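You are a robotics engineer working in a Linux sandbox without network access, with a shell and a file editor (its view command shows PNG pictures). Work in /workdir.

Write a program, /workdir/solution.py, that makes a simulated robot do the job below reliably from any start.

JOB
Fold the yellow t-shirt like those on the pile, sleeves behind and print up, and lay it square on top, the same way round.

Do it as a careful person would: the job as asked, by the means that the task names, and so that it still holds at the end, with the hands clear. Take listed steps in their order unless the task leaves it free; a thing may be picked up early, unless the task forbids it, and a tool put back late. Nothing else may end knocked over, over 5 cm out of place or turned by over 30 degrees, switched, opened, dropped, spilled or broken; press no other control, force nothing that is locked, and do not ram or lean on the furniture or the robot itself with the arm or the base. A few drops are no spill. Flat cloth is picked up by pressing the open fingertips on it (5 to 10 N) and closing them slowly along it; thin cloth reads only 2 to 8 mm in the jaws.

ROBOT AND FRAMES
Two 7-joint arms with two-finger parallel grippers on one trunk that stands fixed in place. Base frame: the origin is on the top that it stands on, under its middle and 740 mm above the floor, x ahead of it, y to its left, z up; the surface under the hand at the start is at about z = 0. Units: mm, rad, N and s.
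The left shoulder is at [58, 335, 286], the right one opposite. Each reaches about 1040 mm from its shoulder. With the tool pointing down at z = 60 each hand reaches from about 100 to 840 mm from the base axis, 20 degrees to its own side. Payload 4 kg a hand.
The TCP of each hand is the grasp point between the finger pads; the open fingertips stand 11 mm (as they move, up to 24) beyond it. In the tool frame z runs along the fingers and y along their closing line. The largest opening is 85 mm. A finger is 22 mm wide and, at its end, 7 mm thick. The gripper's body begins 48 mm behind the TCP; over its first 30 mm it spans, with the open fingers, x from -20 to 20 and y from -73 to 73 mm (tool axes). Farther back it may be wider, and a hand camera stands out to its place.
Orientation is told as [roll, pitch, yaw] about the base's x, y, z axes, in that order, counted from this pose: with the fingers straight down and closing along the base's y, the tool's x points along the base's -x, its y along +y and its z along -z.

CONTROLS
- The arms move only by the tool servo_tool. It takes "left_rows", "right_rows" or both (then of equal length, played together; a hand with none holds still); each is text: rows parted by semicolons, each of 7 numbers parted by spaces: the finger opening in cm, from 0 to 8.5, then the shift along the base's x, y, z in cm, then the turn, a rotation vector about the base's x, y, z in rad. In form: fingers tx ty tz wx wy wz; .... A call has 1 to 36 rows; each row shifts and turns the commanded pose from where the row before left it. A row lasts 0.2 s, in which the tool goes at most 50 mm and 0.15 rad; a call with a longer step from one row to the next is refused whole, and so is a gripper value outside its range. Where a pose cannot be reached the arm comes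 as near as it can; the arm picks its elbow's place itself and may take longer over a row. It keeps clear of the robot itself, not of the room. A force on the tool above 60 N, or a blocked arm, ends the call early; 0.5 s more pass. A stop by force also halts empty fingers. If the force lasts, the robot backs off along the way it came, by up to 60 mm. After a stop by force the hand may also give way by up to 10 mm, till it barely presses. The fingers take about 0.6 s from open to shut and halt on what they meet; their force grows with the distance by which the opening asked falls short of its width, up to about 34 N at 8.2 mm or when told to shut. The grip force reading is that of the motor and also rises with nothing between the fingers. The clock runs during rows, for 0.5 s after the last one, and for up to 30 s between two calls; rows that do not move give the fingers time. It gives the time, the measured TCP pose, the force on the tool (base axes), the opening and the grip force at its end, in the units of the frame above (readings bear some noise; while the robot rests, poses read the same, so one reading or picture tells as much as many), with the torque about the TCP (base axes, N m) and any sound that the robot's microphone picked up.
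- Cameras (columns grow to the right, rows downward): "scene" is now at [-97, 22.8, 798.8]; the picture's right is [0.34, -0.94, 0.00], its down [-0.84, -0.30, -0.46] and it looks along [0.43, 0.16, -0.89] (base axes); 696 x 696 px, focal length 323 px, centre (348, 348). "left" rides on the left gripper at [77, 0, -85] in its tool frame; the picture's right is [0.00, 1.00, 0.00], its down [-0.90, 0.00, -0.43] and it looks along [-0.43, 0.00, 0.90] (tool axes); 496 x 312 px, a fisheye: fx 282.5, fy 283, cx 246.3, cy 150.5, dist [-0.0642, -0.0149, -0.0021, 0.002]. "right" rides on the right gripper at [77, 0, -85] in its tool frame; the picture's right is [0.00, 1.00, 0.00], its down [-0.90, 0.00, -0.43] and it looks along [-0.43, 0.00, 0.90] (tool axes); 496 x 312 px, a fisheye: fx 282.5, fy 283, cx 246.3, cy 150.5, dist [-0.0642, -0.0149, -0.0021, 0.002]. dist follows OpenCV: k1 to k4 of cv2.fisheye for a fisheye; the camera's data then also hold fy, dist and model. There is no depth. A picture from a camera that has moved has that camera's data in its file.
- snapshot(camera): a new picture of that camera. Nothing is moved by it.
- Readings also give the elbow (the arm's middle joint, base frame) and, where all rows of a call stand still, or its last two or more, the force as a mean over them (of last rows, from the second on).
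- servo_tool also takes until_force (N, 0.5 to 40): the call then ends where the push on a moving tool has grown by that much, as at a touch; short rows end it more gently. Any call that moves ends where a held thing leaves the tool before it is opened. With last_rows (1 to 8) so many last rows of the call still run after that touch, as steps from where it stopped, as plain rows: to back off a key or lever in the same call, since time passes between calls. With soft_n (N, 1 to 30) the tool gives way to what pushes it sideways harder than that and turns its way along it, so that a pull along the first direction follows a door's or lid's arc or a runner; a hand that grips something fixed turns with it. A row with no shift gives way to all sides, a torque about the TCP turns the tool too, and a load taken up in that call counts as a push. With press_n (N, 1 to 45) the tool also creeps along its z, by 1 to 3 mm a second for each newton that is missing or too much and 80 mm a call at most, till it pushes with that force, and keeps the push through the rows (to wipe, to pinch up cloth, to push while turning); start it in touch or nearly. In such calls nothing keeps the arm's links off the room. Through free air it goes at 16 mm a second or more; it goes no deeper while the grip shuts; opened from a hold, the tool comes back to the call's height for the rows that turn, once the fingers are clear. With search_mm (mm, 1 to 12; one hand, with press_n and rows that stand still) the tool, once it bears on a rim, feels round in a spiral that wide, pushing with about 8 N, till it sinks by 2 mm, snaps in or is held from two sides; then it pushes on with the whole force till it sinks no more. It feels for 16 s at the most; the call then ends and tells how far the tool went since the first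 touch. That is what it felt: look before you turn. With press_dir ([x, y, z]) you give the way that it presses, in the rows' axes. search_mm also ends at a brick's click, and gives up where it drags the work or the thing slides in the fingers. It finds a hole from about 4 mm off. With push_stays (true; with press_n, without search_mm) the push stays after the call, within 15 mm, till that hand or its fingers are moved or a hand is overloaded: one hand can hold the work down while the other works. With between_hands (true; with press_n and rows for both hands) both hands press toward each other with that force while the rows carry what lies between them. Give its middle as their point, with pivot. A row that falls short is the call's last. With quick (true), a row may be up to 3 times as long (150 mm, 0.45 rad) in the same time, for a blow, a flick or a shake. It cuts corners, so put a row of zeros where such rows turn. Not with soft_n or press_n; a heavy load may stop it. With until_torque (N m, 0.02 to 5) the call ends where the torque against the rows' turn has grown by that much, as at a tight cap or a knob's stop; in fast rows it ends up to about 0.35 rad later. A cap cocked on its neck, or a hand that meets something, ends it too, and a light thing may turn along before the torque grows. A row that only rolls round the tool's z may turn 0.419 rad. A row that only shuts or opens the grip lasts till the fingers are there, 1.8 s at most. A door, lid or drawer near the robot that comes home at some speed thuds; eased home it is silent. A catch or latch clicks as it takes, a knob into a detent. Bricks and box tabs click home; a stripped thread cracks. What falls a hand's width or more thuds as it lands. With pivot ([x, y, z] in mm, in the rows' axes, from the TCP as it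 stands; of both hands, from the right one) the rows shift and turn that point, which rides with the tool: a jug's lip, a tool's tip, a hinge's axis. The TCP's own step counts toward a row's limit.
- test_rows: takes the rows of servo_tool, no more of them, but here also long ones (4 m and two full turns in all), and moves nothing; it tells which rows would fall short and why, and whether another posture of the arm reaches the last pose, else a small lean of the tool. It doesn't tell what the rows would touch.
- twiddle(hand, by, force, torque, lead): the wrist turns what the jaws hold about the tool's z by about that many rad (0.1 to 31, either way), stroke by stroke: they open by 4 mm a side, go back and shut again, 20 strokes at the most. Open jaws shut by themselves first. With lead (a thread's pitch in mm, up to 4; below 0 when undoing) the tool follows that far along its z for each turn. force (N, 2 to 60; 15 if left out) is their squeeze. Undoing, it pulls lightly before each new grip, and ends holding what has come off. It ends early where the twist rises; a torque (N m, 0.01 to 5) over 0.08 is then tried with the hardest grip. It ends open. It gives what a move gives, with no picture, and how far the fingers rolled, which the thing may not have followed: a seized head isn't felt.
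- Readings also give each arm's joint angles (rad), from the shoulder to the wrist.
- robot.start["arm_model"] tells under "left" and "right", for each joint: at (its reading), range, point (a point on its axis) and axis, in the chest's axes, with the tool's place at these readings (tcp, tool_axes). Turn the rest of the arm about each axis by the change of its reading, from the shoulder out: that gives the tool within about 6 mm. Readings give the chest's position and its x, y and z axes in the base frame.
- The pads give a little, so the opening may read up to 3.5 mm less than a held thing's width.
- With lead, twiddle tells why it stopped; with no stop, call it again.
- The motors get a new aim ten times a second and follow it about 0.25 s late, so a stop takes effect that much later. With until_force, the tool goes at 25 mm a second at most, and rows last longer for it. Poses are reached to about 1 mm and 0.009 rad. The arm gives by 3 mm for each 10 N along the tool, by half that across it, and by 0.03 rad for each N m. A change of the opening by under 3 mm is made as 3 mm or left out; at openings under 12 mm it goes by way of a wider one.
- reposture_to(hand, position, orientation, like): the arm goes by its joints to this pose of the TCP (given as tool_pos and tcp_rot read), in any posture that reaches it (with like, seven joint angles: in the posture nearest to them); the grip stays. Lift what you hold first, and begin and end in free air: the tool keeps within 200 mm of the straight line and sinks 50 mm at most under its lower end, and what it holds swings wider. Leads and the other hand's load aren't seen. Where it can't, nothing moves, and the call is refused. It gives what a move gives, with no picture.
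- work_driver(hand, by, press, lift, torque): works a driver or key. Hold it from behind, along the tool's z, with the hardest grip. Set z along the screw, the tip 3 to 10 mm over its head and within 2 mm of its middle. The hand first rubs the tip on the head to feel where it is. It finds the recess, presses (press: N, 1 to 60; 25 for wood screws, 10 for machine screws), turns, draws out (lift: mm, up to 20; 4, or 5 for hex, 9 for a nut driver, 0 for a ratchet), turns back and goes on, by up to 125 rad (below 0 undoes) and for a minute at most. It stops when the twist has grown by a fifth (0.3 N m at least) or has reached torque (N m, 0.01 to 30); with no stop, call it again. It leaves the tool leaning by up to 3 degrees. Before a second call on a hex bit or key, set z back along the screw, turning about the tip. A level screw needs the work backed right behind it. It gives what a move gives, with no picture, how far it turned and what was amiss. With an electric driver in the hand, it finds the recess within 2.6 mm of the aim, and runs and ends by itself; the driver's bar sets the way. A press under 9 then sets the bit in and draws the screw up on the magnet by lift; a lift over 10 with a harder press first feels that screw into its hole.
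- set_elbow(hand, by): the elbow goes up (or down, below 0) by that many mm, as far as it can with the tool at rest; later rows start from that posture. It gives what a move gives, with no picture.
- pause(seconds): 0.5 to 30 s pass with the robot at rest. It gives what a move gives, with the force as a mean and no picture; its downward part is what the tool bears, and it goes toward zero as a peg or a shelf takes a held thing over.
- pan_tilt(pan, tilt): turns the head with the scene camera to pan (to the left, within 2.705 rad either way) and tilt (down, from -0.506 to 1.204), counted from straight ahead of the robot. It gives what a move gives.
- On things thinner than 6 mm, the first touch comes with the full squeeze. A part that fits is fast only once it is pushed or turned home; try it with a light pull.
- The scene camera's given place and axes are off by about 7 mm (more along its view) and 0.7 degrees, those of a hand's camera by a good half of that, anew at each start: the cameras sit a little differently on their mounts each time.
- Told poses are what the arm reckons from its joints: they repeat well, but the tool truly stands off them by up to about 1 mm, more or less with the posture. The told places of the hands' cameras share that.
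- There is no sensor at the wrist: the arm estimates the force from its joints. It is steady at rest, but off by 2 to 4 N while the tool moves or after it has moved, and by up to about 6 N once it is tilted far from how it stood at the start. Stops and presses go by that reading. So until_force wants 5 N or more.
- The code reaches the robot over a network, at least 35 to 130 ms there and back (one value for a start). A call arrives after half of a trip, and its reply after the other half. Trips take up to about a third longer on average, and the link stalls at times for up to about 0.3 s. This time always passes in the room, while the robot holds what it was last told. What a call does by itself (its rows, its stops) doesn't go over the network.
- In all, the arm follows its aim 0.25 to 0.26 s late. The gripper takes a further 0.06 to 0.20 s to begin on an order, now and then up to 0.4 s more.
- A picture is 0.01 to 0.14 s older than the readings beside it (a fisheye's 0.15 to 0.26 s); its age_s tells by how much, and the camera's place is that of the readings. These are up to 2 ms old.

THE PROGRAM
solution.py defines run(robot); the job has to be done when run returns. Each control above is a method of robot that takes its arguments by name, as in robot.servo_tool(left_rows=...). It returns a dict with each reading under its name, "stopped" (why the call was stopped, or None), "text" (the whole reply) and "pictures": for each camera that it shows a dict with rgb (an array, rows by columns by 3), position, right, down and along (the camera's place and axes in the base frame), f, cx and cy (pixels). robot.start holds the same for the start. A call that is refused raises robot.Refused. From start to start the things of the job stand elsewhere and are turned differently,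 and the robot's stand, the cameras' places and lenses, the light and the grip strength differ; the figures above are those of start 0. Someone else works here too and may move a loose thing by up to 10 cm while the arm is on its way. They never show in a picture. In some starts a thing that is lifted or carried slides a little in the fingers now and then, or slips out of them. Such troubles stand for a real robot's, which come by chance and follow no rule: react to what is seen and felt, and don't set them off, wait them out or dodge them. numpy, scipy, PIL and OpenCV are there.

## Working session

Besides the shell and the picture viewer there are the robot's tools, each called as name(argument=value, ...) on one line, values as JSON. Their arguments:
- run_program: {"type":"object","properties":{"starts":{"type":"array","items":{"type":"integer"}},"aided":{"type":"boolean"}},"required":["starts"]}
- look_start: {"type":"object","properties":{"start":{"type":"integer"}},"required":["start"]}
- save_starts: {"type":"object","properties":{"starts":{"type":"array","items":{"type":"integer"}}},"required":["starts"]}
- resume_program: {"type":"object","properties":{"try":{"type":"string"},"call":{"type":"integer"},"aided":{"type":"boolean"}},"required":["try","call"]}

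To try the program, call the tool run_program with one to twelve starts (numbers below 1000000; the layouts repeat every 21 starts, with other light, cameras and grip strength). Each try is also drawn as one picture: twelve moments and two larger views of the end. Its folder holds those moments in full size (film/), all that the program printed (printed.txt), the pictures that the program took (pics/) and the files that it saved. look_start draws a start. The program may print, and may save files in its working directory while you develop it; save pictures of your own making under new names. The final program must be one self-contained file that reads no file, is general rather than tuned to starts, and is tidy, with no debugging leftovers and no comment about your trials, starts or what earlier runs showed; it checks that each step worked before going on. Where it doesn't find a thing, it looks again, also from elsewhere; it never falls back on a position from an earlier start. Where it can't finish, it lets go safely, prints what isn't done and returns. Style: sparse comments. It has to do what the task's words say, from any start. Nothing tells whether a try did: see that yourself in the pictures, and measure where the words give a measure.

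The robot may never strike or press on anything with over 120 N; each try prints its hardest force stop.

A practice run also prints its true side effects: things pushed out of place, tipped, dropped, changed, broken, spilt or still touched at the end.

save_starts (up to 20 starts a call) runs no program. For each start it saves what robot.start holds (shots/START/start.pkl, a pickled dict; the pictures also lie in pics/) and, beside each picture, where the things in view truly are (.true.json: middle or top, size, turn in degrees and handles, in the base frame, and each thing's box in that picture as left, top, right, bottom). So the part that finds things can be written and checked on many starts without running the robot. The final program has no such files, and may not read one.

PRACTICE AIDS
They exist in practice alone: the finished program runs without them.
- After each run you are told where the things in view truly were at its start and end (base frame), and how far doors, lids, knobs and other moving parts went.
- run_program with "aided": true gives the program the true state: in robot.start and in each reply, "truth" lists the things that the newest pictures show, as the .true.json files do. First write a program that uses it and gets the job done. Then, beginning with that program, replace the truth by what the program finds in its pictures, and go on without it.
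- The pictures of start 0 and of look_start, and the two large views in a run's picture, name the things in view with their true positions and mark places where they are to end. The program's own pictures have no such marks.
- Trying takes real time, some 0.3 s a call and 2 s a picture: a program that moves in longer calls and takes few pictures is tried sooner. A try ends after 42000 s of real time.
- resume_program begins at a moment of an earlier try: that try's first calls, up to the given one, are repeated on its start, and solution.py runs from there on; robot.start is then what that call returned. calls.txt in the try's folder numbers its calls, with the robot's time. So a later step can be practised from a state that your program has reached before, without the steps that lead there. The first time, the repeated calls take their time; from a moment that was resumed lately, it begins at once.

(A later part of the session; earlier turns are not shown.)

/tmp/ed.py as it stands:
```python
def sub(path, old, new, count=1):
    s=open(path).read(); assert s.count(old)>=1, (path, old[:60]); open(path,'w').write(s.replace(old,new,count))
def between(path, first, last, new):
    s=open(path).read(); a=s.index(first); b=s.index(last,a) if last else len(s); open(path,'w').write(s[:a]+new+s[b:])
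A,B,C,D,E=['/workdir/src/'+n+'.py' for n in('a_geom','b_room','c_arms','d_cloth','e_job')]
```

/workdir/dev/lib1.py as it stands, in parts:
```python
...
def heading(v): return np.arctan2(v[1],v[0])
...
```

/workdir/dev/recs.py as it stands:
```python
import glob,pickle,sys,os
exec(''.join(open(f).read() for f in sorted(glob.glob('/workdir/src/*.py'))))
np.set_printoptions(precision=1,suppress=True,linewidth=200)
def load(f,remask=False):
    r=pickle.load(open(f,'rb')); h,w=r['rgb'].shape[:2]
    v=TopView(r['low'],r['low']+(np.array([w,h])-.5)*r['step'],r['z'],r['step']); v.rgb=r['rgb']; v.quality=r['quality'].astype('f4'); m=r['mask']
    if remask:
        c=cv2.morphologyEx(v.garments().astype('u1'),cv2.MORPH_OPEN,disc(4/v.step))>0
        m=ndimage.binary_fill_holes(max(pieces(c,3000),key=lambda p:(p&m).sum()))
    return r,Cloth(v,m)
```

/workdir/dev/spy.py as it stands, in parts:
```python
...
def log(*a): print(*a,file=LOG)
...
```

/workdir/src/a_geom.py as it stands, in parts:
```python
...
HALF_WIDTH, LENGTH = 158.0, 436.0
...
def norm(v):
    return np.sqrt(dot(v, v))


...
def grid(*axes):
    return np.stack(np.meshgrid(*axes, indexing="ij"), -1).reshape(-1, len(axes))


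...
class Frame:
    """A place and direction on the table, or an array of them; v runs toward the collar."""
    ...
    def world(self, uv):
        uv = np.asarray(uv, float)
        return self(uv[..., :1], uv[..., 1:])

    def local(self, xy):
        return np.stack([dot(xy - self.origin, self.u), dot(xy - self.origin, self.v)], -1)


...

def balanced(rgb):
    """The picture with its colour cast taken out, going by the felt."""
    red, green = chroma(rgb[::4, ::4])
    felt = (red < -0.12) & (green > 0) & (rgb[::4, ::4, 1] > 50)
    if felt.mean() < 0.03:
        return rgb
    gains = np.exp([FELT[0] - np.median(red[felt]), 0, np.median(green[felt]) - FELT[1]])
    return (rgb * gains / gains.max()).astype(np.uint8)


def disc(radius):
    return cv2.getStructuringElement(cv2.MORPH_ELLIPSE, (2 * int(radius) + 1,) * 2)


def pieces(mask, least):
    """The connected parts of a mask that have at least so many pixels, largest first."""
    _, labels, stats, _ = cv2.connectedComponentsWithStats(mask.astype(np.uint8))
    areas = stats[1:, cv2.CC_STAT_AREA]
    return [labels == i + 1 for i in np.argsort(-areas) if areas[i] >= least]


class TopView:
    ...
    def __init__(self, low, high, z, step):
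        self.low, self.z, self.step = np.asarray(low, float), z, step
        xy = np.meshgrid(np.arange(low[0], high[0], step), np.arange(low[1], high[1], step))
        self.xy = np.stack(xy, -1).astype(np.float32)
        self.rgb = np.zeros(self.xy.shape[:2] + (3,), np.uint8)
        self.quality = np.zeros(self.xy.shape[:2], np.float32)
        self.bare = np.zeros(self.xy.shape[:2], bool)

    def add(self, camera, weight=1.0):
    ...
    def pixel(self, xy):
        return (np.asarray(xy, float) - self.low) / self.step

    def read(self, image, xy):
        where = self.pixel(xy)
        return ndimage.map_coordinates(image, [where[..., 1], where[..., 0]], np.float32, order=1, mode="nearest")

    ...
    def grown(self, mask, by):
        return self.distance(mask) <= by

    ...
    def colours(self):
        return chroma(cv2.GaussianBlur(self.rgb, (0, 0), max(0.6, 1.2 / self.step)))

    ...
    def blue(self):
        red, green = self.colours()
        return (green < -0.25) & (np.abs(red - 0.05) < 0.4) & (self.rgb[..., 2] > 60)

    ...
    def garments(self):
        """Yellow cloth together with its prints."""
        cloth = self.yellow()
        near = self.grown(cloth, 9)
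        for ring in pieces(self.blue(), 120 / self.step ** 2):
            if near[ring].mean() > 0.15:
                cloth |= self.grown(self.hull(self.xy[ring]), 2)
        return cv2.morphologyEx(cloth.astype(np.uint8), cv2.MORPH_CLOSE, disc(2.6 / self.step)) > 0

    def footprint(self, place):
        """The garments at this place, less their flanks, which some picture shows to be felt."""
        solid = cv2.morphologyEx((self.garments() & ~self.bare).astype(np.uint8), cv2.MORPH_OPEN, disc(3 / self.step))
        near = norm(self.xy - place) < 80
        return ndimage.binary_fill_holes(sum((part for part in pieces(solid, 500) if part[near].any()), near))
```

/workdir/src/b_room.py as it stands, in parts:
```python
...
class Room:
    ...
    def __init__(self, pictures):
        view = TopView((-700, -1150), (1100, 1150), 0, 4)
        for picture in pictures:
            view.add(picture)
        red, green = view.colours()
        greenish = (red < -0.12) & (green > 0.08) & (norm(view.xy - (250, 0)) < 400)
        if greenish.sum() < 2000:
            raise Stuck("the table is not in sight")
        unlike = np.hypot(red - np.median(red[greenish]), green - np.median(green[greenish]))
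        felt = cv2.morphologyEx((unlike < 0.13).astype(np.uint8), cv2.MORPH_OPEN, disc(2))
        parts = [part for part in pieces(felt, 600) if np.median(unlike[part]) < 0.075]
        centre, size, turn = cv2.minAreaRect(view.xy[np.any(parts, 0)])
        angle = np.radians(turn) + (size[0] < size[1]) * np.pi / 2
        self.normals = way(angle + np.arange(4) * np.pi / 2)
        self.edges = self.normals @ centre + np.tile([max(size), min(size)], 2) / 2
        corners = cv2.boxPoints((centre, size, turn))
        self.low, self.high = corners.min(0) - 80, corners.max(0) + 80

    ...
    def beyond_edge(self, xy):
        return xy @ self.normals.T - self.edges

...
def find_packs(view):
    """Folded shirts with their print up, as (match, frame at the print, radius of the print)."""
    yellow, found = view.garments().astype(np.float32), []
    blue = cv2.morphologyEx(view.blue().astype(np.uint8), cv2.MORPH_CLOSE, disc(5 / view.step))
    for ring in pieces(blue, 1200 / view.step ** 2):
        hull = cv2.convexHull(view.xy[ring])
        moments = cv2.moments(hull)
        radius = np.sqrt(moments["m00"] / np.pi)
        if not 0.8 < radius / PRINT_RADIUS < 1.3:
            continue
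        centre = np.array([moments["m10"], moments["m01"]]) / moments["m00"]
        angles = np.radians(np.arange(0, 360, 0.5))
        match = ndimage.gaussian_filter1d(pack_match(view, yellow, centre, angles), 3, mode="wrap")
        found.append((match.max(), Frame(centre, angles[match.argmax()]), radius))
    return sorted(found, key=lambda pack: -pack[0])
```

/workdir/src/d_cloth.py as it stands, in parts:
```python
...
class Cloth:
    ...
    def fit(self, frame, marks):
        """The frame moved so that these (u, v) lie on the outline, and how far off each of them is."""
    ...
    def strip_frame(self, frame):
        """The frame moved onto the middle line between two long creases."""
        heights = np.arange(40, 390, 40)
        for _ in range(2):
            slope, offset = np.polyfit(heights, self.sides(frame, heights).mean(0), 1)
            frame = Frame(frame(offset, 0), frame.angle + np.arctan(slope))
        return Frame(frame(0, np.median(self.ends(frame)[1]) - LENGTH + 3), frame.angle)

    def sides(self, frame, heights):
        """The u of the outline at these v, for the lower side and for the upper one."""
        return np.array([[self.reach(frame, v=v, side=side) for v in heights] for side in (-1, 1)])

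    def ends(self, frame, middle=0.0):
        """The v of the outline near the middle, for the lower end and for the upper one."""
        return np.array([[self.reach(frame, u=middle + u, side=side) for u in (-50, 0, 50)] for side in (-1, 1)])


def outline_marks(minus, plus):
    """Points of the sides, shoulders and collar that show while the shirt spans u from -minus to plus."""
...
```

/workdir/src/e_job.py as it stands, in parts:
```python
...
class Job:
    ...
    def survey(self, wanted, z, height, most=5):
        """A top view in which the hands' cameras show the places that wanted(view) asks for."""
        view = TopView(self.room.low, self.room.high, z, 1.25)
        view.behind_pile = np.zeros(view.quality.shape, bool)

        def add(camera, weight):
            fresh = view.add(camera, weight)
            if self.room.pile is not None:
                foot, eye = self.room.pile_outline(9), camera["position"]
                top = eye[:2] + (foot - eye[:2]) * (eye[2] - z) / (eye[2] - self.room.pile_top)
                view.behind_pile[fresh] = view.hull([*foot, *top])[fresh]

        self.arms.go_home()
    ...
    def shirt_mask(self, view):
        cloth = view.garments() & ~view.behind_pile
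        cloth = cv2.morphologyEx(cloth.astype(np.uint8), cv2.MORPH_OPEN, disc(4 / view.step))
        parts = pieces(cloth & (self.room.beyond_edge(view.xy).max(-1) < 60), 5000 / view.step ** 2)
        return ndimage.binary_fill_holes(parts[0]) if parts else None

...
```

View /workdir/v/a.png

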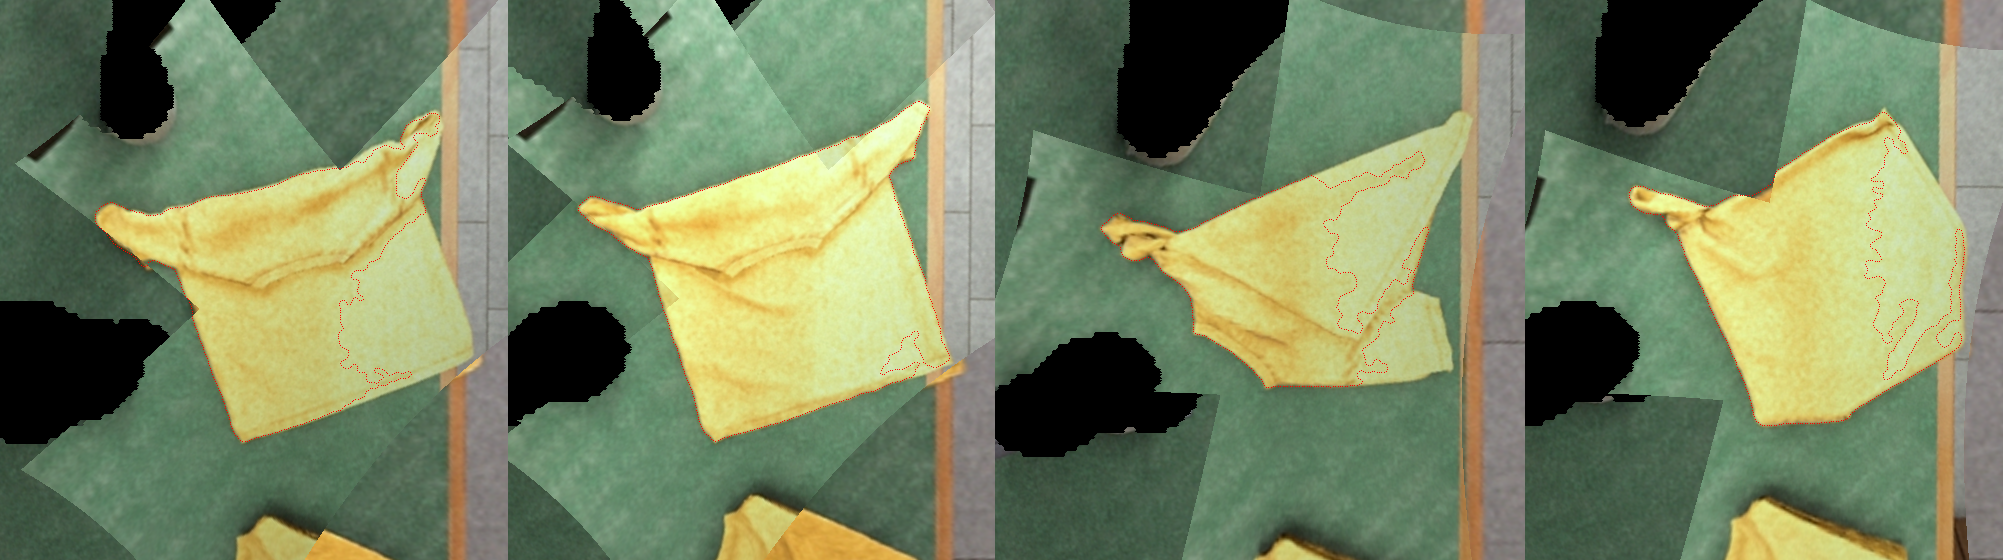

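```bash
cd /workdir && cp -r src /tmp/src_024 && python3 - <<'E'
exec(open('/tmp/ed.py').read())
between(A,"        glaring = (self","    def blue(self)",'''        pale = ((self.rgb[..., 1] > 150) & (red > -0.17) & (green > 0.18)
                & (green + 1.25 * red > 0.1) & (green - 2 * red > 0.2))
        glaring = cv2.morphologyEx((plain | pale).astype(np.uint8), cv2.MORPH_OPEN, disc(7 / self.step)) > 0
        return plain | glaring

''')
E
cat > /tmp/t.py <<'E'
exec(open('/workdir/dev/recs.py').read())
R=[]
for f in sorted(glob.glob('/workdir/runs/01[489]*/*_shirt.pkl')+glob.glob('/workdir/runs/02*/*_shirt.pkl')):
    try: r,c=load(f,True)
    except Exception as e: print(f,repr(e)[:40]); continue
    old=r['mask']; red,green=c.view.colours(); plain=(red > -0.07) & (green > 0.39) & (green - 1.3 * red > 0.28)
    add=c.mask&~old&~c.view.grown(plain,3)&~c.view.grown(c.view.blue(),45); lost=old&~c.mask
    R.append((add.sum(),lost.sum(),f))
pickle.dump(R,open('/tmp/R.pk','wb')); print(len(R))
ims=[]; seen=set()
for a,l,f in sorted(R,key=lambda r:-r[0]-r[1]):
    k=f.split('/')[3]
    if k in seen: continue
    seen.add(k); r,c=load(f,True); im=np.zeros((560,560,3),'u1'); im[:r['rgb'].shape[0],:r['rgb'].shape[1]]=r['rgb']
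    cv2.polylines(im,[c.view.pixel(c.rim).astype('i4')],True,(255,0,0),2); cv2.putText(im,f'{k} {f[-12:-10]} +{a} -{l}',(5,25),0,.8,(255,255,255),2); ims.append(cv2.resize(im,None,fx=.5,fy=.5,interpolation=cv2.INTER_AREA))
    if len(ims)==14: break
cv2.imwrite('/workdir/v/a.png',np.vstack([np.hstack(ims[:7]),np.hstack(ims[7:])])[...,::-1])
E
time python3 /tmp/t.py
```

```text
894
real	0m36.209s
user	0m33.917s
sys	0m3.875s
```

View /workdir/v/a.png

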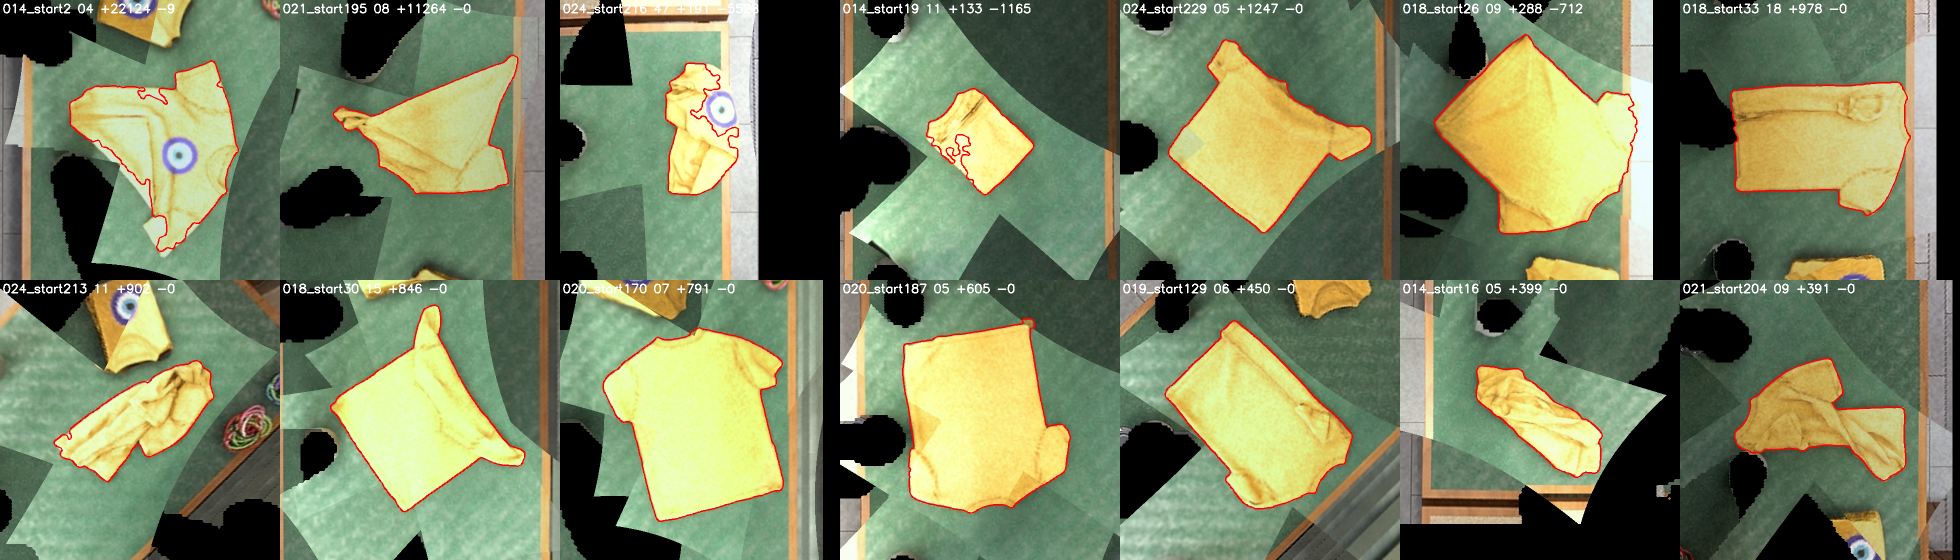

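```bash
cd /workdir && cat > /tmp/t2.py <<'E'
exec(open('/workdir/dev/recs.py').read())
P=lambda a:np.percentile(a,[3,50,97],axis=0).round(2).tolist()
for f in ['014_start2/04','024_start216/47','014_start19/11','018_start26/09']:
    r,c=load(f'/workdir/runs/{f}_shirt.pkl',True); red,green=c.view.colours()
    m=r['mask']&~c.mask&~c.view.grown(c.view.blue(),25)
    if f[:11]=='014_start2/': m=np.zeros_like(m); m[445:480,295:312]=1
    print(f,P(r['rgb'][m]),P(red[m].astype(float)),P(green[m].astype(float)))
# bright things that are not cloth
H=[]
for f in sorted(glob.glob('/workdir/runs/02*/*_shirt.pkl'))[::3]:
    r,c=load(f); red,green=c.view.colours(); m=(r['rgb'][...,1]>150)&~c.view.grown(r['mask']|c.view.garments(),12); m=cv2.erode(m.astype('u1'),disc(2))>0
    H.append(np.c_[red[m],green[m]][::7])
H=np.vstack(H); e=np.arange(-.3,.31,.05); g=np.arange(0,.41,.05)
print('   ',e); 
for gi,row in zip(g,np.histogram2d(H[:,1],H[:,0],[g,e])[0].astype(int)): print(f'{gi:.2f}',row)
E
python3 /tmp/t2.py
```

```text
014_start2/04 [[127.0, 158.0, 119.82], [205.0, 226.0, 192.0], [209.0, 230.0, 203.0]] [-0.21, -0.1, -0.08] [0.11, 0.16, 0.28]
024_start216/47 [[152.0, 149.83, 141.0], [254.0, 255.0, 207.0], [254.0, 255.0, 244.0]] [-0.15, -0.0, 0.01] [0.02, 0.2, 0.25]
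014_start19/11 [[239.76, 233.0, 171.76], [255.0, 252.0, 204.0], [255.0, 252.0, 223.0]] [-0.02, 0.01, 0.02] [0.13, 0.21, 0.33]
018_start26/09 [[229.0, 222.0, 162.0], [237.0, 230.0, 169.5], [237.0, 241.0, 186.0]] [-0.02, 0.03, 0.06] [0.22, 0.3, 0.32]
    [-0.3 -0.2 -0.2 -0.2 -0.1 -0.1 -0.   0.   0.1  0.1  0.2  0.2  0.3]
0.00 [    0     4    20    64   668 86592 64505 25608   101     0     0     0]
0.05 [    0     0     5    27  1017  3882 18188  8978  1125    65     0     0]
0.10 [  14 1423 6476 1627 1906 3100 1343 1460 1540  439   25    0]
0.15 [13478 57071 27850  2114   213   623  2769  4623  2611   968   222     6]
0.20 [145618  49452   7696   1300    900    910   1954   4311   3552   2148   1469    168]
0.25 [8476 1510  327  339  458  548 1036 2763 5820 5522 4060 1635]
0.30 [  14    1    3    5   33   81  305  988 1801 3367 5227 4056]
0.35 [   0    0    0    0    0    0    2   68  257 1566 3563 4579]
```

```bash
cd /workdir && python3 - <<'E'
exec(open('/tmp/ed.py').read())
between(A,"        pale = ((self","    def blue(self)",'''        pale = ((self.rgb[..., 1] > 150) & (red > -0.17) & (green > 0.18)
                & (green + 1.25 * red > 0.1) & (green - 2 * red > 0.2))
        glaring = pale | overexposed(self.rgb) & (green > 0.12)
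        return plain | opened(plain | glaring, 7 / self.step)

''')
sub(A,'''def balanced(rgb):''','''def overexposed(rgb):
    return rgb[..., :2].min(-1) > 246


def balanced(rgb):''')
sub(A,"    return (rgb * gains / gains.max()).astype(np.uint8)","    return np.where(overexposed(rgb)[..., None], rgb, rgb * gains / gains.max()).astype(np.uint8)")
sub(A,'''def pieces(mask''','''def opened(mask, radius):
    return cv2.morphologyEx(mask.astype(np.uint8), cv2.MORPH_OPEN, disc(radius)) > 0


def closed(mask, radius):
    return cv2.morphologyEx(mask.astype(np.uint8), cv2.MORPH_CLOSE, disc(radius)) > 0


def pieces(mask''')
sub(A,"cv2.morphologyEx(cloth.astype(np.uint8), cv2.MORPH_CLOSE, disc(2.6 / self.step)) > 0","closed(cloth, 2.6 / self.step)")
sub(A,"cv2.morphologyEx((self.garments() & ~self.bare).astype(np.uint8), cv2.MORPH_OPEN, disc(3 / self.step))","opened(self.garments() & ~self.bare, 3 / self.step)")
sub(B,"cv2.morphologyEx((unlike < 0.13).astype(np.uint8), cv2.MORPH_OPEN, disc(2))","opened(unlike < 0.13, 2)")
sub(B,'''    blue = cv2.morphologyEx(view.blue().astype(np.uint8), cv2.MORPH_CLOSE, disc(5 / view.step))
    for ring in pieces(blue,''','''    for ring in pieces(closed(view.blue(), 5 / view.step),''')
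sub(E,'''        cloth = view.garments() & ~view.behind_pile
        cloth = cv2.morphologyEx(cloth.astype(np.uint8), cv2.MORPH_OPEN, disc(4 / view.step))
''','''        cloth = opened(view.garments() & ~view.behind_pile, 4 / view.step)
''')
E
sed -i 's/if len(ims)==14: break/if len(ims)==7: break/; s/np.vstack(\[np.hstack(ims\[:7\]),np.hstack(ims\[7:\])\])/np.hstack(ims)/' /tmp/t.py; python3 /tmp/t.py
```

```text
894
```

View /workdir/v/a.png

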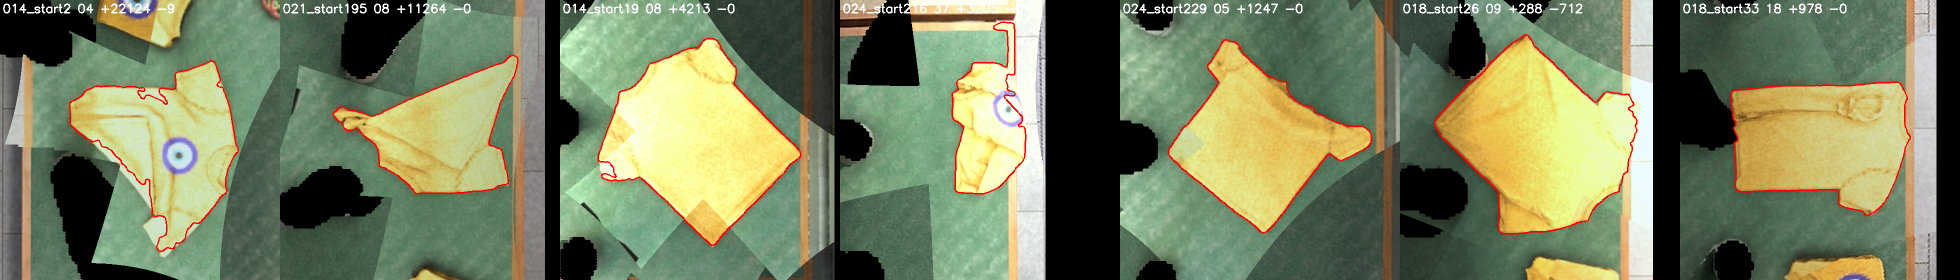

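```bash
cd /workdir && python3 - <<'E'
exec(open('/tmp/ed.py').read())
sub(A,"glaring = pale | overexposed(self.rgb) & (green > 0.12)","glaring = pale | self.on_felt & overexposed(self.rgb) & (green > 0.06)")
sub(A,"        self.bare = np.zeros(self.xy.shape[:2], bool)\n","        self.bare, self.on_felt, self.behind_pile = np.zeros((3, *self.xy.shape[:2]), bool)\n")
sub(E,"        view.behind_pile = np.zeros(view.quality.shape, bool)\n","        view.on_felt = self.room.beyond_edge(view.xy).max(-1) < -4\n")
E
cat > /tmp/t3.py <<'E'
exec(open('/workdir/dev/recs.py').read())
# packets: collar found from the outline against the true neck
for d in sorted(glob.glob('/workdir/runs/02[014]*')):
    L=open(d+'/log.txt').read().split('\n'); f=None
    for i,l in enumerate(L):
        if l.startswith('SHIRT'): f=int(l.split()[1][:2])
        if l.startswith('== stackings'):
            r0,c0=load(f'{d}/{f-1:02d}_shirt.pkl'); r,c=load(f'{d}/{f:02d}_shirt.pkl')
            t=r0['truth']; h=np.array(t['own_corners'])[:2,:2].mean(0); fr=c0.strip_frame(Frame(h,heading(np.array(t['neck'][:2])-h)))
            def collar(c,fr):
                marks=outline_marks(86,86); shifts=grid(np.arange(-34,35,2.),np.arange(-24,25,2.))
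                miss=np.minimum(np.abs(c.view.read(c.gap,fr.world(marks+shifts[:,None]))),8).mean(1); return shifts[miss.argmin()],miss.min()
            a,m0=collar(c0,fr); b,m=collar(c,fr); n0=fr.local(np.array(t['neck'][:2]))-(0,423); n=fr.local(np.array(r['truth']['neck'][:2]))-(0,423)
            s=c.sides(fr,(255,300,345,385))
            print(d[-3:],f,'strip',a,round(float(m0),1),'true',n0,'| pack',b,round(float(m),1),'true',n,'mid',s.mean(0).round(),'w',np.diff(s,axis=0)[0].round(),'fold',c.ends(fr)[0].round())
E
python3 /tmp/t3.py | sed 's/  */ /g; s/\[ /[/g; s/\.\([] ]\)/\1/g'
```

```text
168 5 strip [-32 -24] 6.4 true [32.9 -77.3] | pack [-34 -24] 7.4 true [-235.3 -187.1] mid [-18 -61 -100 -106] w [422 311 158 74] fold [-4 -23 -39]
168 6 strip [6 0] 1.5 true [6.7 3.6] | pack [16 12] 2.4 true [-182.4 2.5] mid [-122 -131 -112 -86] w [408 383 352 335] fold [22 45 72]
168 7 strip [-10 6] 2.5 true [-3.8 12.4] | pack [0 -2] 5.1 true [-79.2 2.7] mid [-73 -69 -56 -69] w [417 443 437 343] fold [-6 -6 -7]
168 8 strip [-12 2] 2.0 true [-18.7 4.1] | pack [22 -24] 5.8 true [-68.5 -200.7] mid [148 158 97 63] w [436 433 257 127] fold [29 -3 -11]Traceback (most recent call last):
  File "/tmp/t3.py", line 14, in <module>
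    s=c.sides(fr,(255,300,345,385))
  File "<string>", line 1075, in sides
  File "<string>", line 1022, in reach
Setback: the shirt is not where it should be
```

```bash
cd /workdir && sed -i "s/if l.startswith('== stackings'):/if l.startswith('HANG shut'):/" /tmp/t3.py && python3 /tmp/t3.py | sed 's/  */ /g; s/\[ /[/g; s/\.\([] ]\)/\1/g'
```

```text
169 11 strip [-2 2] 1.6 true [0.8 4.7] | pack [-4 8] 1.3 true [1.4 5.5] mid [-3 -3 -2 -3] w [174 171 173 172] fold [224 223 221]
170 10 strip [-2 -2] 2.3 true [-5.7 3.3] | pack [22 18] 4.7 true [-7.2 1.6] mid [12 11 9 7] w [174 175 174 179] fold [233 238 242]
171 10 strip [-14 4] 2.1 true [-14.2 3.2] | pack [-8 10] 2.6 true [-11.8 1.2] mid [-8 -5 -2 0] w [166 169 167 164] fold [227 223 223]
173 10 strip [8 2] 1.6 true [15.8 8.7] | pack [14 8] 1.4 true [14.7 7 ] mid [10 10 10 10] w [169 167 166 167] fold [225 225 225]
175 10 strip [-12 4] 2.6 true [-15 6.8] | pack [-20 24] 3.8 true [-13 2.2] mid [13 10 6 3] w [172 173 178 175] fold [222 227 232]
177 10 strip [6 2] 1.4 true [9.9 9.4] | pack [8 6] 3.9 true [8.1 10.4] mid [2 -1 -4 -6] w [179 180 182 182] fold [230 237 246]
177 19 strip [8 0] 1.9 true [7.3 2.9] | pack [-2 10] 3.5 true [8.5 1 ] mid [2 1 -1 -1] w [158 156 155 155] fold [227 228 228]
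180 11 strip [12 2] 2.0 true [3.3 7.4] | pack [0 10] 2.5 true [2.4 4.6] mid [-5 -4 -5 -5] w [181 175 176 174] fold [224 224 223]
184 10 strip [6 0] 1.5 true [6.2 -1.8] | pack [-24 22] 2.1 true [5.4 -3.6] mid [-11 -11 -11 -9] w [184 185 182 184] fold [228 228 227]
184 20 strip [14 4] 1.9 true [21 14.4] | pack [16 8] 1.9 true [22.5 12.7] mid [-4 -2 -0 3] w [172 173 172 170] fold [223 221 219]
188 10 strip [2 2] 1.3 true [2.2 5.2] | pack [22 2] 3.6 true [5.3 1.3] mid [-5 -3 -2 2] w [176 178 182 182] fold [224 218 218]
189 18 strip [2 2] 1.8 true [-0.1 4.8] | pack [-20 14] 3.8 true [0.4 3.5] mid [5 4 2 6] w [169 167 167 173] fold [219 219 224]
193 10 strip [-12 0] 2.0 true [-4.5 4.9] | pack [-4 8] 3.3 true [-3.6 4.7] mid [3 4 7 7] w [157 155 155 150] fold [229 225 220]
197 9 strip [0 0] 2.2 true [4.2 -2 ] | pack [-6 0] 2.7 true [4.2 -2 ] mid [6 6 4 2] w [161 160 162 162] fold [218 217 218]
199 9 strip [4 2] 1.3 true [6.5 2.2] | pack [4 -2] 3.6 true [7.3 1 ] mid [-3 -3 -3 -3] w [153 152 152 152] fold [218 218 219]
202 10 strip [-10 2] 2.1 true [-7.1 8.7] | pack [-30 8] 3.8 true [-7.1 8.7] mid [-0 -1 -3 -6] w [159 160 165 167] fold [223 228 233]
203 8 strip [-10 4] 2.2 true [-8.7 5.3] | pack [-2 6] 2.1 true [-8.5 4.3] mid [3 2 0 -4] w [175 174 175 192] fold [224 223 224]
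205 11 strip [-16 2] 1.7 true [-14.3 7.2] | pack [0 20] 3.5 true [-14 5.8] mid [-1 -1 -1 -2] w [169 165 166 167] fold [235 234 232]
206 8 strip [-12 4] 1.5 true [-12.9 -5.1] | pack [14 2] 2.5 true [-11.6 -7 ] mid [6 4 4 7] w [174 171 170 178] fold [214 214 215]
208 9 strip [-2 2] 1.3 true [1.1 2.3] | pack [6 8] 2.5 true [2.1 1.3] mid [-2 1 1 -0] w [153 153 157 161] fold [224 225 223]
210 8 strip [-16 8] 3.3 true [-6.6 8.8] | pack [-4 8] 2.8 true [-5.8 11.5] mid [-1 -3 -3 2] w [171 171 169 169] fold [211 214 218]
213 8 strip [4 0] 1.7 true [4 3.3] | pack [-8 4] 2.6 true [3.3 2.6] mid [-1 -3 -1 -0] w [172 165 173 170] fold [223 226 228]
213 26 strip [0 4] 1.3 true [-2.5 4.4] | pack [0 6] 1.1 true [1.1 7.9] mid [-8 -6 -2 3] w [184 178 177 171] fold [220 215 210]
215 8 strip [8 2] 1.2 true [5.3 6.9] | pack [8 14] 1.5 true [4.5 7.4] mid [4 7 7 7] w [172 173 178 179] fold [224 221 223]
216 10 strip [-6 2] 2.3 true [-10.9 4.8] | pack [-8 -2] 2.1 true [-10.4 5.6] mid [0 -1 -1 -2] w [184 185 183 176] fold [206 203 196]
218 9 strip [2 -2] 1.7 true [-0.1 9.8] | pack [-4 12] 1.6 true [0.6 10.5] mid [-4 -6 -7 -7] w [180 177 177 173] fold [221 220 224]
220 10 strip [-6 0] 1.7 true [-9.3 4.6] | pack [-8 6] 1.5 true [-7.8 5.9] mid [-8 -4 0 4] w [172 169 171 172] fold [221 216 215]
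221 9 strip [-4 4] 2.5 true [-5 2.8] | pack [-14 0] 2.5 true [-5 2.8] mid [-7 -8 -9 -10] w [184 178 179 182] fold [213 209 212]
222 10 strip [10 6] 1.5 true [20.3 4.8] | pack [8 4] 2.5 true [20.3 4.8] mid [-7 -6 -3 -3] w [172 170 167 168] fold [219 219 224]
225 11 strip [10 6] 2.2 true [14.2 4.2] | pack [12 6] 2.0 true [14.2 4.2] mid [-3 -3 -2 -0] w [188 188 188 182] fold [215 214 217]
227 8 strip [0 2] 1.4 true [0.3 1 ] | pack [-2 -6] 1.6 true [0.8 1.9] mid [-2 -2 -3 -3] w [180 177 180 179] fold [204 204 203]
229 11 strip [8 2] 1.5 true [5.1 1.2] | pack [0 10] 2.1 true [5.8 1.8] mid [-6 -6 -6 -7] w [184 181 181 179] fold [222 219 218]
```

```bash
cd /workdir && cat > /tmp/t4.py <<'E'
exec(open('/workdir/dev/recs.py').read())
def collar(c,fr):
    marks=outline_marks(86,86); shifts=grid(np.arange(-30,31,2.),np.arange(-20,21,2.))
    miss=np.minimum(np.abs(c.view.read(c.gap,fr.world(marks+shifts[:,None]))),8).mean(1); return shifts[miss.argmin()][0]
Z=[]
for d in sorted(glob.glob('/workdir/runs/02[014]*')):
    L=open(d+'/log.txt').read().split('\n'); f=None; line=(74,90) if '024' in d else (69,85)
    for i,l in enumerate(L):
        if l.startswith('SHIRT'): f=int(l.split()[1][:2])
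        if l.startswith('HANG shut'):
            R=[load(f'{d}/{f-k:02d}_shirt.pkl') for k in (3,2,1)]
            r,c=R[0]; t=r['truth']; h=np.array(t['own_corners'])[:2,:2].mean(0); f0,_=c.fit(Frame(h,heading(np.array(t['neck'][:2])-h)),outline_marks(HALF_WIDTH,HALF_WIDTH))
            f1,_=R[1][1].fit(f0,outline_marks(85,HALF_WIDTH)); N=lambda k,fr:fr.local(np.array(R[k][0]['truth']['neck'][:2]))[0]
            hs=np.array([45,130,220,305,380]); aim=np.interp(hs,(20,305),line)
            e1=-R[1][1].sides(f1,hs)[0]-aim; s=R[2][1].sides(f1,hs); e1b=-s[0]-aim; e2=s[1]-aim
            z=[N(0,f0),collar(c,f0),N(1,f0),N(1,f1),collar(R[1][1],f1),N(2,f1),collar(R[2][1],f1)]
            Z.append(np.r_[z,e1,e1b,e2,z[5]-s.mean(0)[4]])
            if abs(Z[-1][-1])>9: print(d[-3:],np.round(z).astype(int),e1.round().astype(int),e1b.round().astype(int),e2.round().astype(int),round(Z[-1][-1]))
Z=np.array(Z); print('mean',Z.mean(0)); print('sd',Z.std(0)); print('collar est err',[(Z[:,a]-Z[:,a+1]).std().round(1) for a in (0,3,5)])
E
python3 /tmp/t4.py
```

```text
171 [-13   4 -13 -11  -4  -7  -6] [ -1  -4 -11 -16 -17] [ 11   7  -4  -8 -11] [9 6 5 1 2] -13
173 [-2 -4 -4  1 -2  2 -6] [ 0  0 -3 -3  1] [12  5  6  7  6] [  6   2  -6 -14 -12] 12
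175 [-3  0 -2 -5 -2 -8 -6] [  9   2  -6 -13 -11] [10  3 -5 -9 -6] [14 15 11  3  0] -11
177 [ 6  0  3  5 -2  7  6] [ 8 10  4  0  4] [19 16  7  5 16] [-1  1 -1 -1 -1] 16
184 [6 0 3 2 0 7 0] [10 17  9  5  6] [25 21 20 16  8] [ -2  -3  -7 -14 -14] 18
205 [-2 -2 -3 -2 -2 -1  0] [ -4  -6  -9 -12 -13] [ -2  -2  -9 -14 -14] [11 13 10 10 12] -14
206 [-2  0 -5 -7  2  2  8] [ -4  -4 -10 -14 -14] [  7   2  -5 -13 -14] [ 9  7  9  9 18] -14
216 [ -7   0  -8 -10  -4  -9  -4] [ 10   6  -3  -9 -11] [14 12  6  1 -3] [7 8 7 2 1] -11
220 [-7 -2 -8 -4 -2 -3  2] [ -4  -2  -8 -13 -13] [ -1   0  -6 -13 -15] [ 9  6  3 -1  1] -11
222 [ 9  4  6  5  4  7 -8] [-3  1 -1 -4  2] [1 6 4 3 6] [  1  -2 -10 -18 -18] 19
225 [ 3 -2 -2  1 -2  9  6] [ 7  9  9 10 21] [ 4 -1  2  3 10] [10  7  3 -2 -2] 15
mean [-0.6 -0.4 -3.1 -1.  -2.1 -1.6 -2.2  3.6  2.5 -1.4 -4.6 -1.2  9.2  6.1  2.4 -1.   1.1  4.6  3.3 -0.3 -4.9 -3.9  0.9]
sd [ 4.9  3.3  5.1  4.9  4.5  8.8  8.9  7.2  6.7  6.6  7.1  8.7  7.   7.2  7.4  8.8 11.6  6.1  6.6  7.3  8.7 10.7  9. ]
collar est err [np.float64(5.1), np.float64(5.0), np.float64(4.5)]
```

```bash
cd /workdir && cat > /tmp/hang2.py <<'E'
import re,glob,sys,numpy as np
np.set_printoptions(precision=1,suppress=True)
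for f in sorted(glob.glob(f'/workdir/runs/{sys.argv[1]}_*/log.txt')):
    L=open(f).read().split('\n'); o=[]; st={}
    for l in L:
        if l.startswith('  ['):
            for h,p,le in re.findall(r' ([lr]):\[([^\]]*)\].*? l\[([^\]]*)\]',l): st[h]=(np.array(p.split(),float),np.array(le.split(),float))
        if l.startswith('HANG'):
            u=st['l'][0]-st['r'][0]; u=u[:2]/np.linalg.norm(u[:2]); n=l.split('[')[-1][:-1].split()
            o.append(f"L{-st['l'][1]@u:.1f} R{st['r'][1]@u:.1f} dz{st['l'][0][2]-st['r'][0][2]:+.0f} n{int(n[0]):+3d}")
            if 'end' in l: print(f.split('start')[1][:3],' | '.join(o)); o=[]
E
python3 /tmp/hang2.py '02[01]'
```

```text
169 L0.1 R0.1 dz-2 n -5 | L0.1 R0.1 dz+1 n +1 | L0.1 R0.1 dz-1 n -2 | L0.3 R-0.1 dz+1 n +4
170 L0.0 R0.1 dz+1 n +8 | L0.1 R0.1 dz+0 n +2 | L0.1 R0.1 dz-1 n +1 | L0.1 R0.1 dz+0 n -4
171 L0.1 R0.1 dz-1 n+11 | L0.0 R0.0 dz+1 n +7 | L0.2 R0.0 dz+2 n+15 | L0.4 R0.0 dz+4 n +9
173 L0.6 R-0.3 dz+0 n +3 | L0.1 R0.2 dz-3 n -4 | L-0.1 R0.5 dz-3 n -9 | L0.1 R0.2 dz-2 n +2
175 L0.0 R0.4 dz+1 n+13 | L0.1 R0.1 dz+6 n+23 | L0.1 R0.1 dz+0 n+12 | L0.1 R0.1 dz-3 n +1
177 L-0.1 R0.3 dz-1 n-28 | L0.1 R0.1 dz+4 n-33 | L0.1 R0.1 dz-1 n-39 | L0.3 R-0.1 dz+0 n-44
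177 L0.1 R0.3 dz-1 n-11 | L-0.1 R0.4 dz+0 n -8 | L0.1 R0.3 dz-1 n-19 | L0.4 R-0.0 dz+1 n-27
180 L0.1 R0.1 dz+1 n +7 | L0.1 R0.1 dz-2 n +8 | L0.0 R0.3 dz-2 n+10 | L0.0 R0.3 dz-4 n +7
184 L0.1 R0.1 dz-2 n-17 | L0.1 R0.0 dz+2 n-17 | L0.1 R0.1 dz+2 n-15 | L0.4 R-0.1 dz+2 n-27
184 L0.3 R0.0 dz-1 n-18 | L0.1 R0.2 dz+5 n-12 | L0.1 R0.1 dz-1 n-18 | L0.4 R0.1 dz+3 n-21
188 L0.1 R0.1 dz-1 n +1 | L-0.1 R0.4 dz-2 n +7 | L0.1 R0.1 dz+1 n +5 | L0.4 R-0.1 dz+1 n +1
189 L0.2 R0.1 dz+0 n +4 | L0.1 R0.1 dz+2 n +9 | L0.4 R0.4 dz-1 n +5 | L0.0 R0.4 dz-4 n+17
193 L0.1 R0.1 dz+2 n -9 | L0.1 R0.1 dz+2 n+21 | L0.1 R0.1 dz+0 n +8 | L0.5 R0.1 dz+2 n+13
197 L0.2 R0.0 dz+3 n +1 | L0.1 R0.1 dz-1 n -2 | L0.9 R0.0 dz+10 n+23 | L0.5 R-0.0 dz+4 n +5
199 L0.2 R0.2 dz-1 n-14 | L0.3 R0.2 dz+4 n-18 | L0.3 R0.3 dz+0 n-26 | L0.5 R0.0 dz+3 n-46
202 L0.1 R0.2 dz-1 n-10 | L0.1 R0.2 dz-1 n-11 | L0.3 R0.1 dz+2 n-10 | L0.4 R-0.1 dz+2 n -8
203 L0.1 R0.1 dz+1 n-13 | L0.1 R0.1 dz+0 n -9 | L0.1 R0.3 dz+0 n -8 | L0.0 R0.3 dz-3 n -7
205 L0.1 R0.1 dz+2 n+18 | L0.1 R0.1 dz+2 n+10 | L0.1 R0.1 dz+0 n +7 | L0.4 R-0.0 dz+4 n +5
206 L0.1 R0.1 dz-2 n-20 | L0.1 R0.1 dz+2 n-19 | L0.3 R0.1 dz+0 n-18 | L0.0 R0.4 dz-5 n-25
208 L0.1 R0.3 dz+1 n +0 | L0.2 R0.1 dz+3 n-11 | L0.8 R0.0 dz+6 n -7 | L0.4 R0.0 dz+4 n-34
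```

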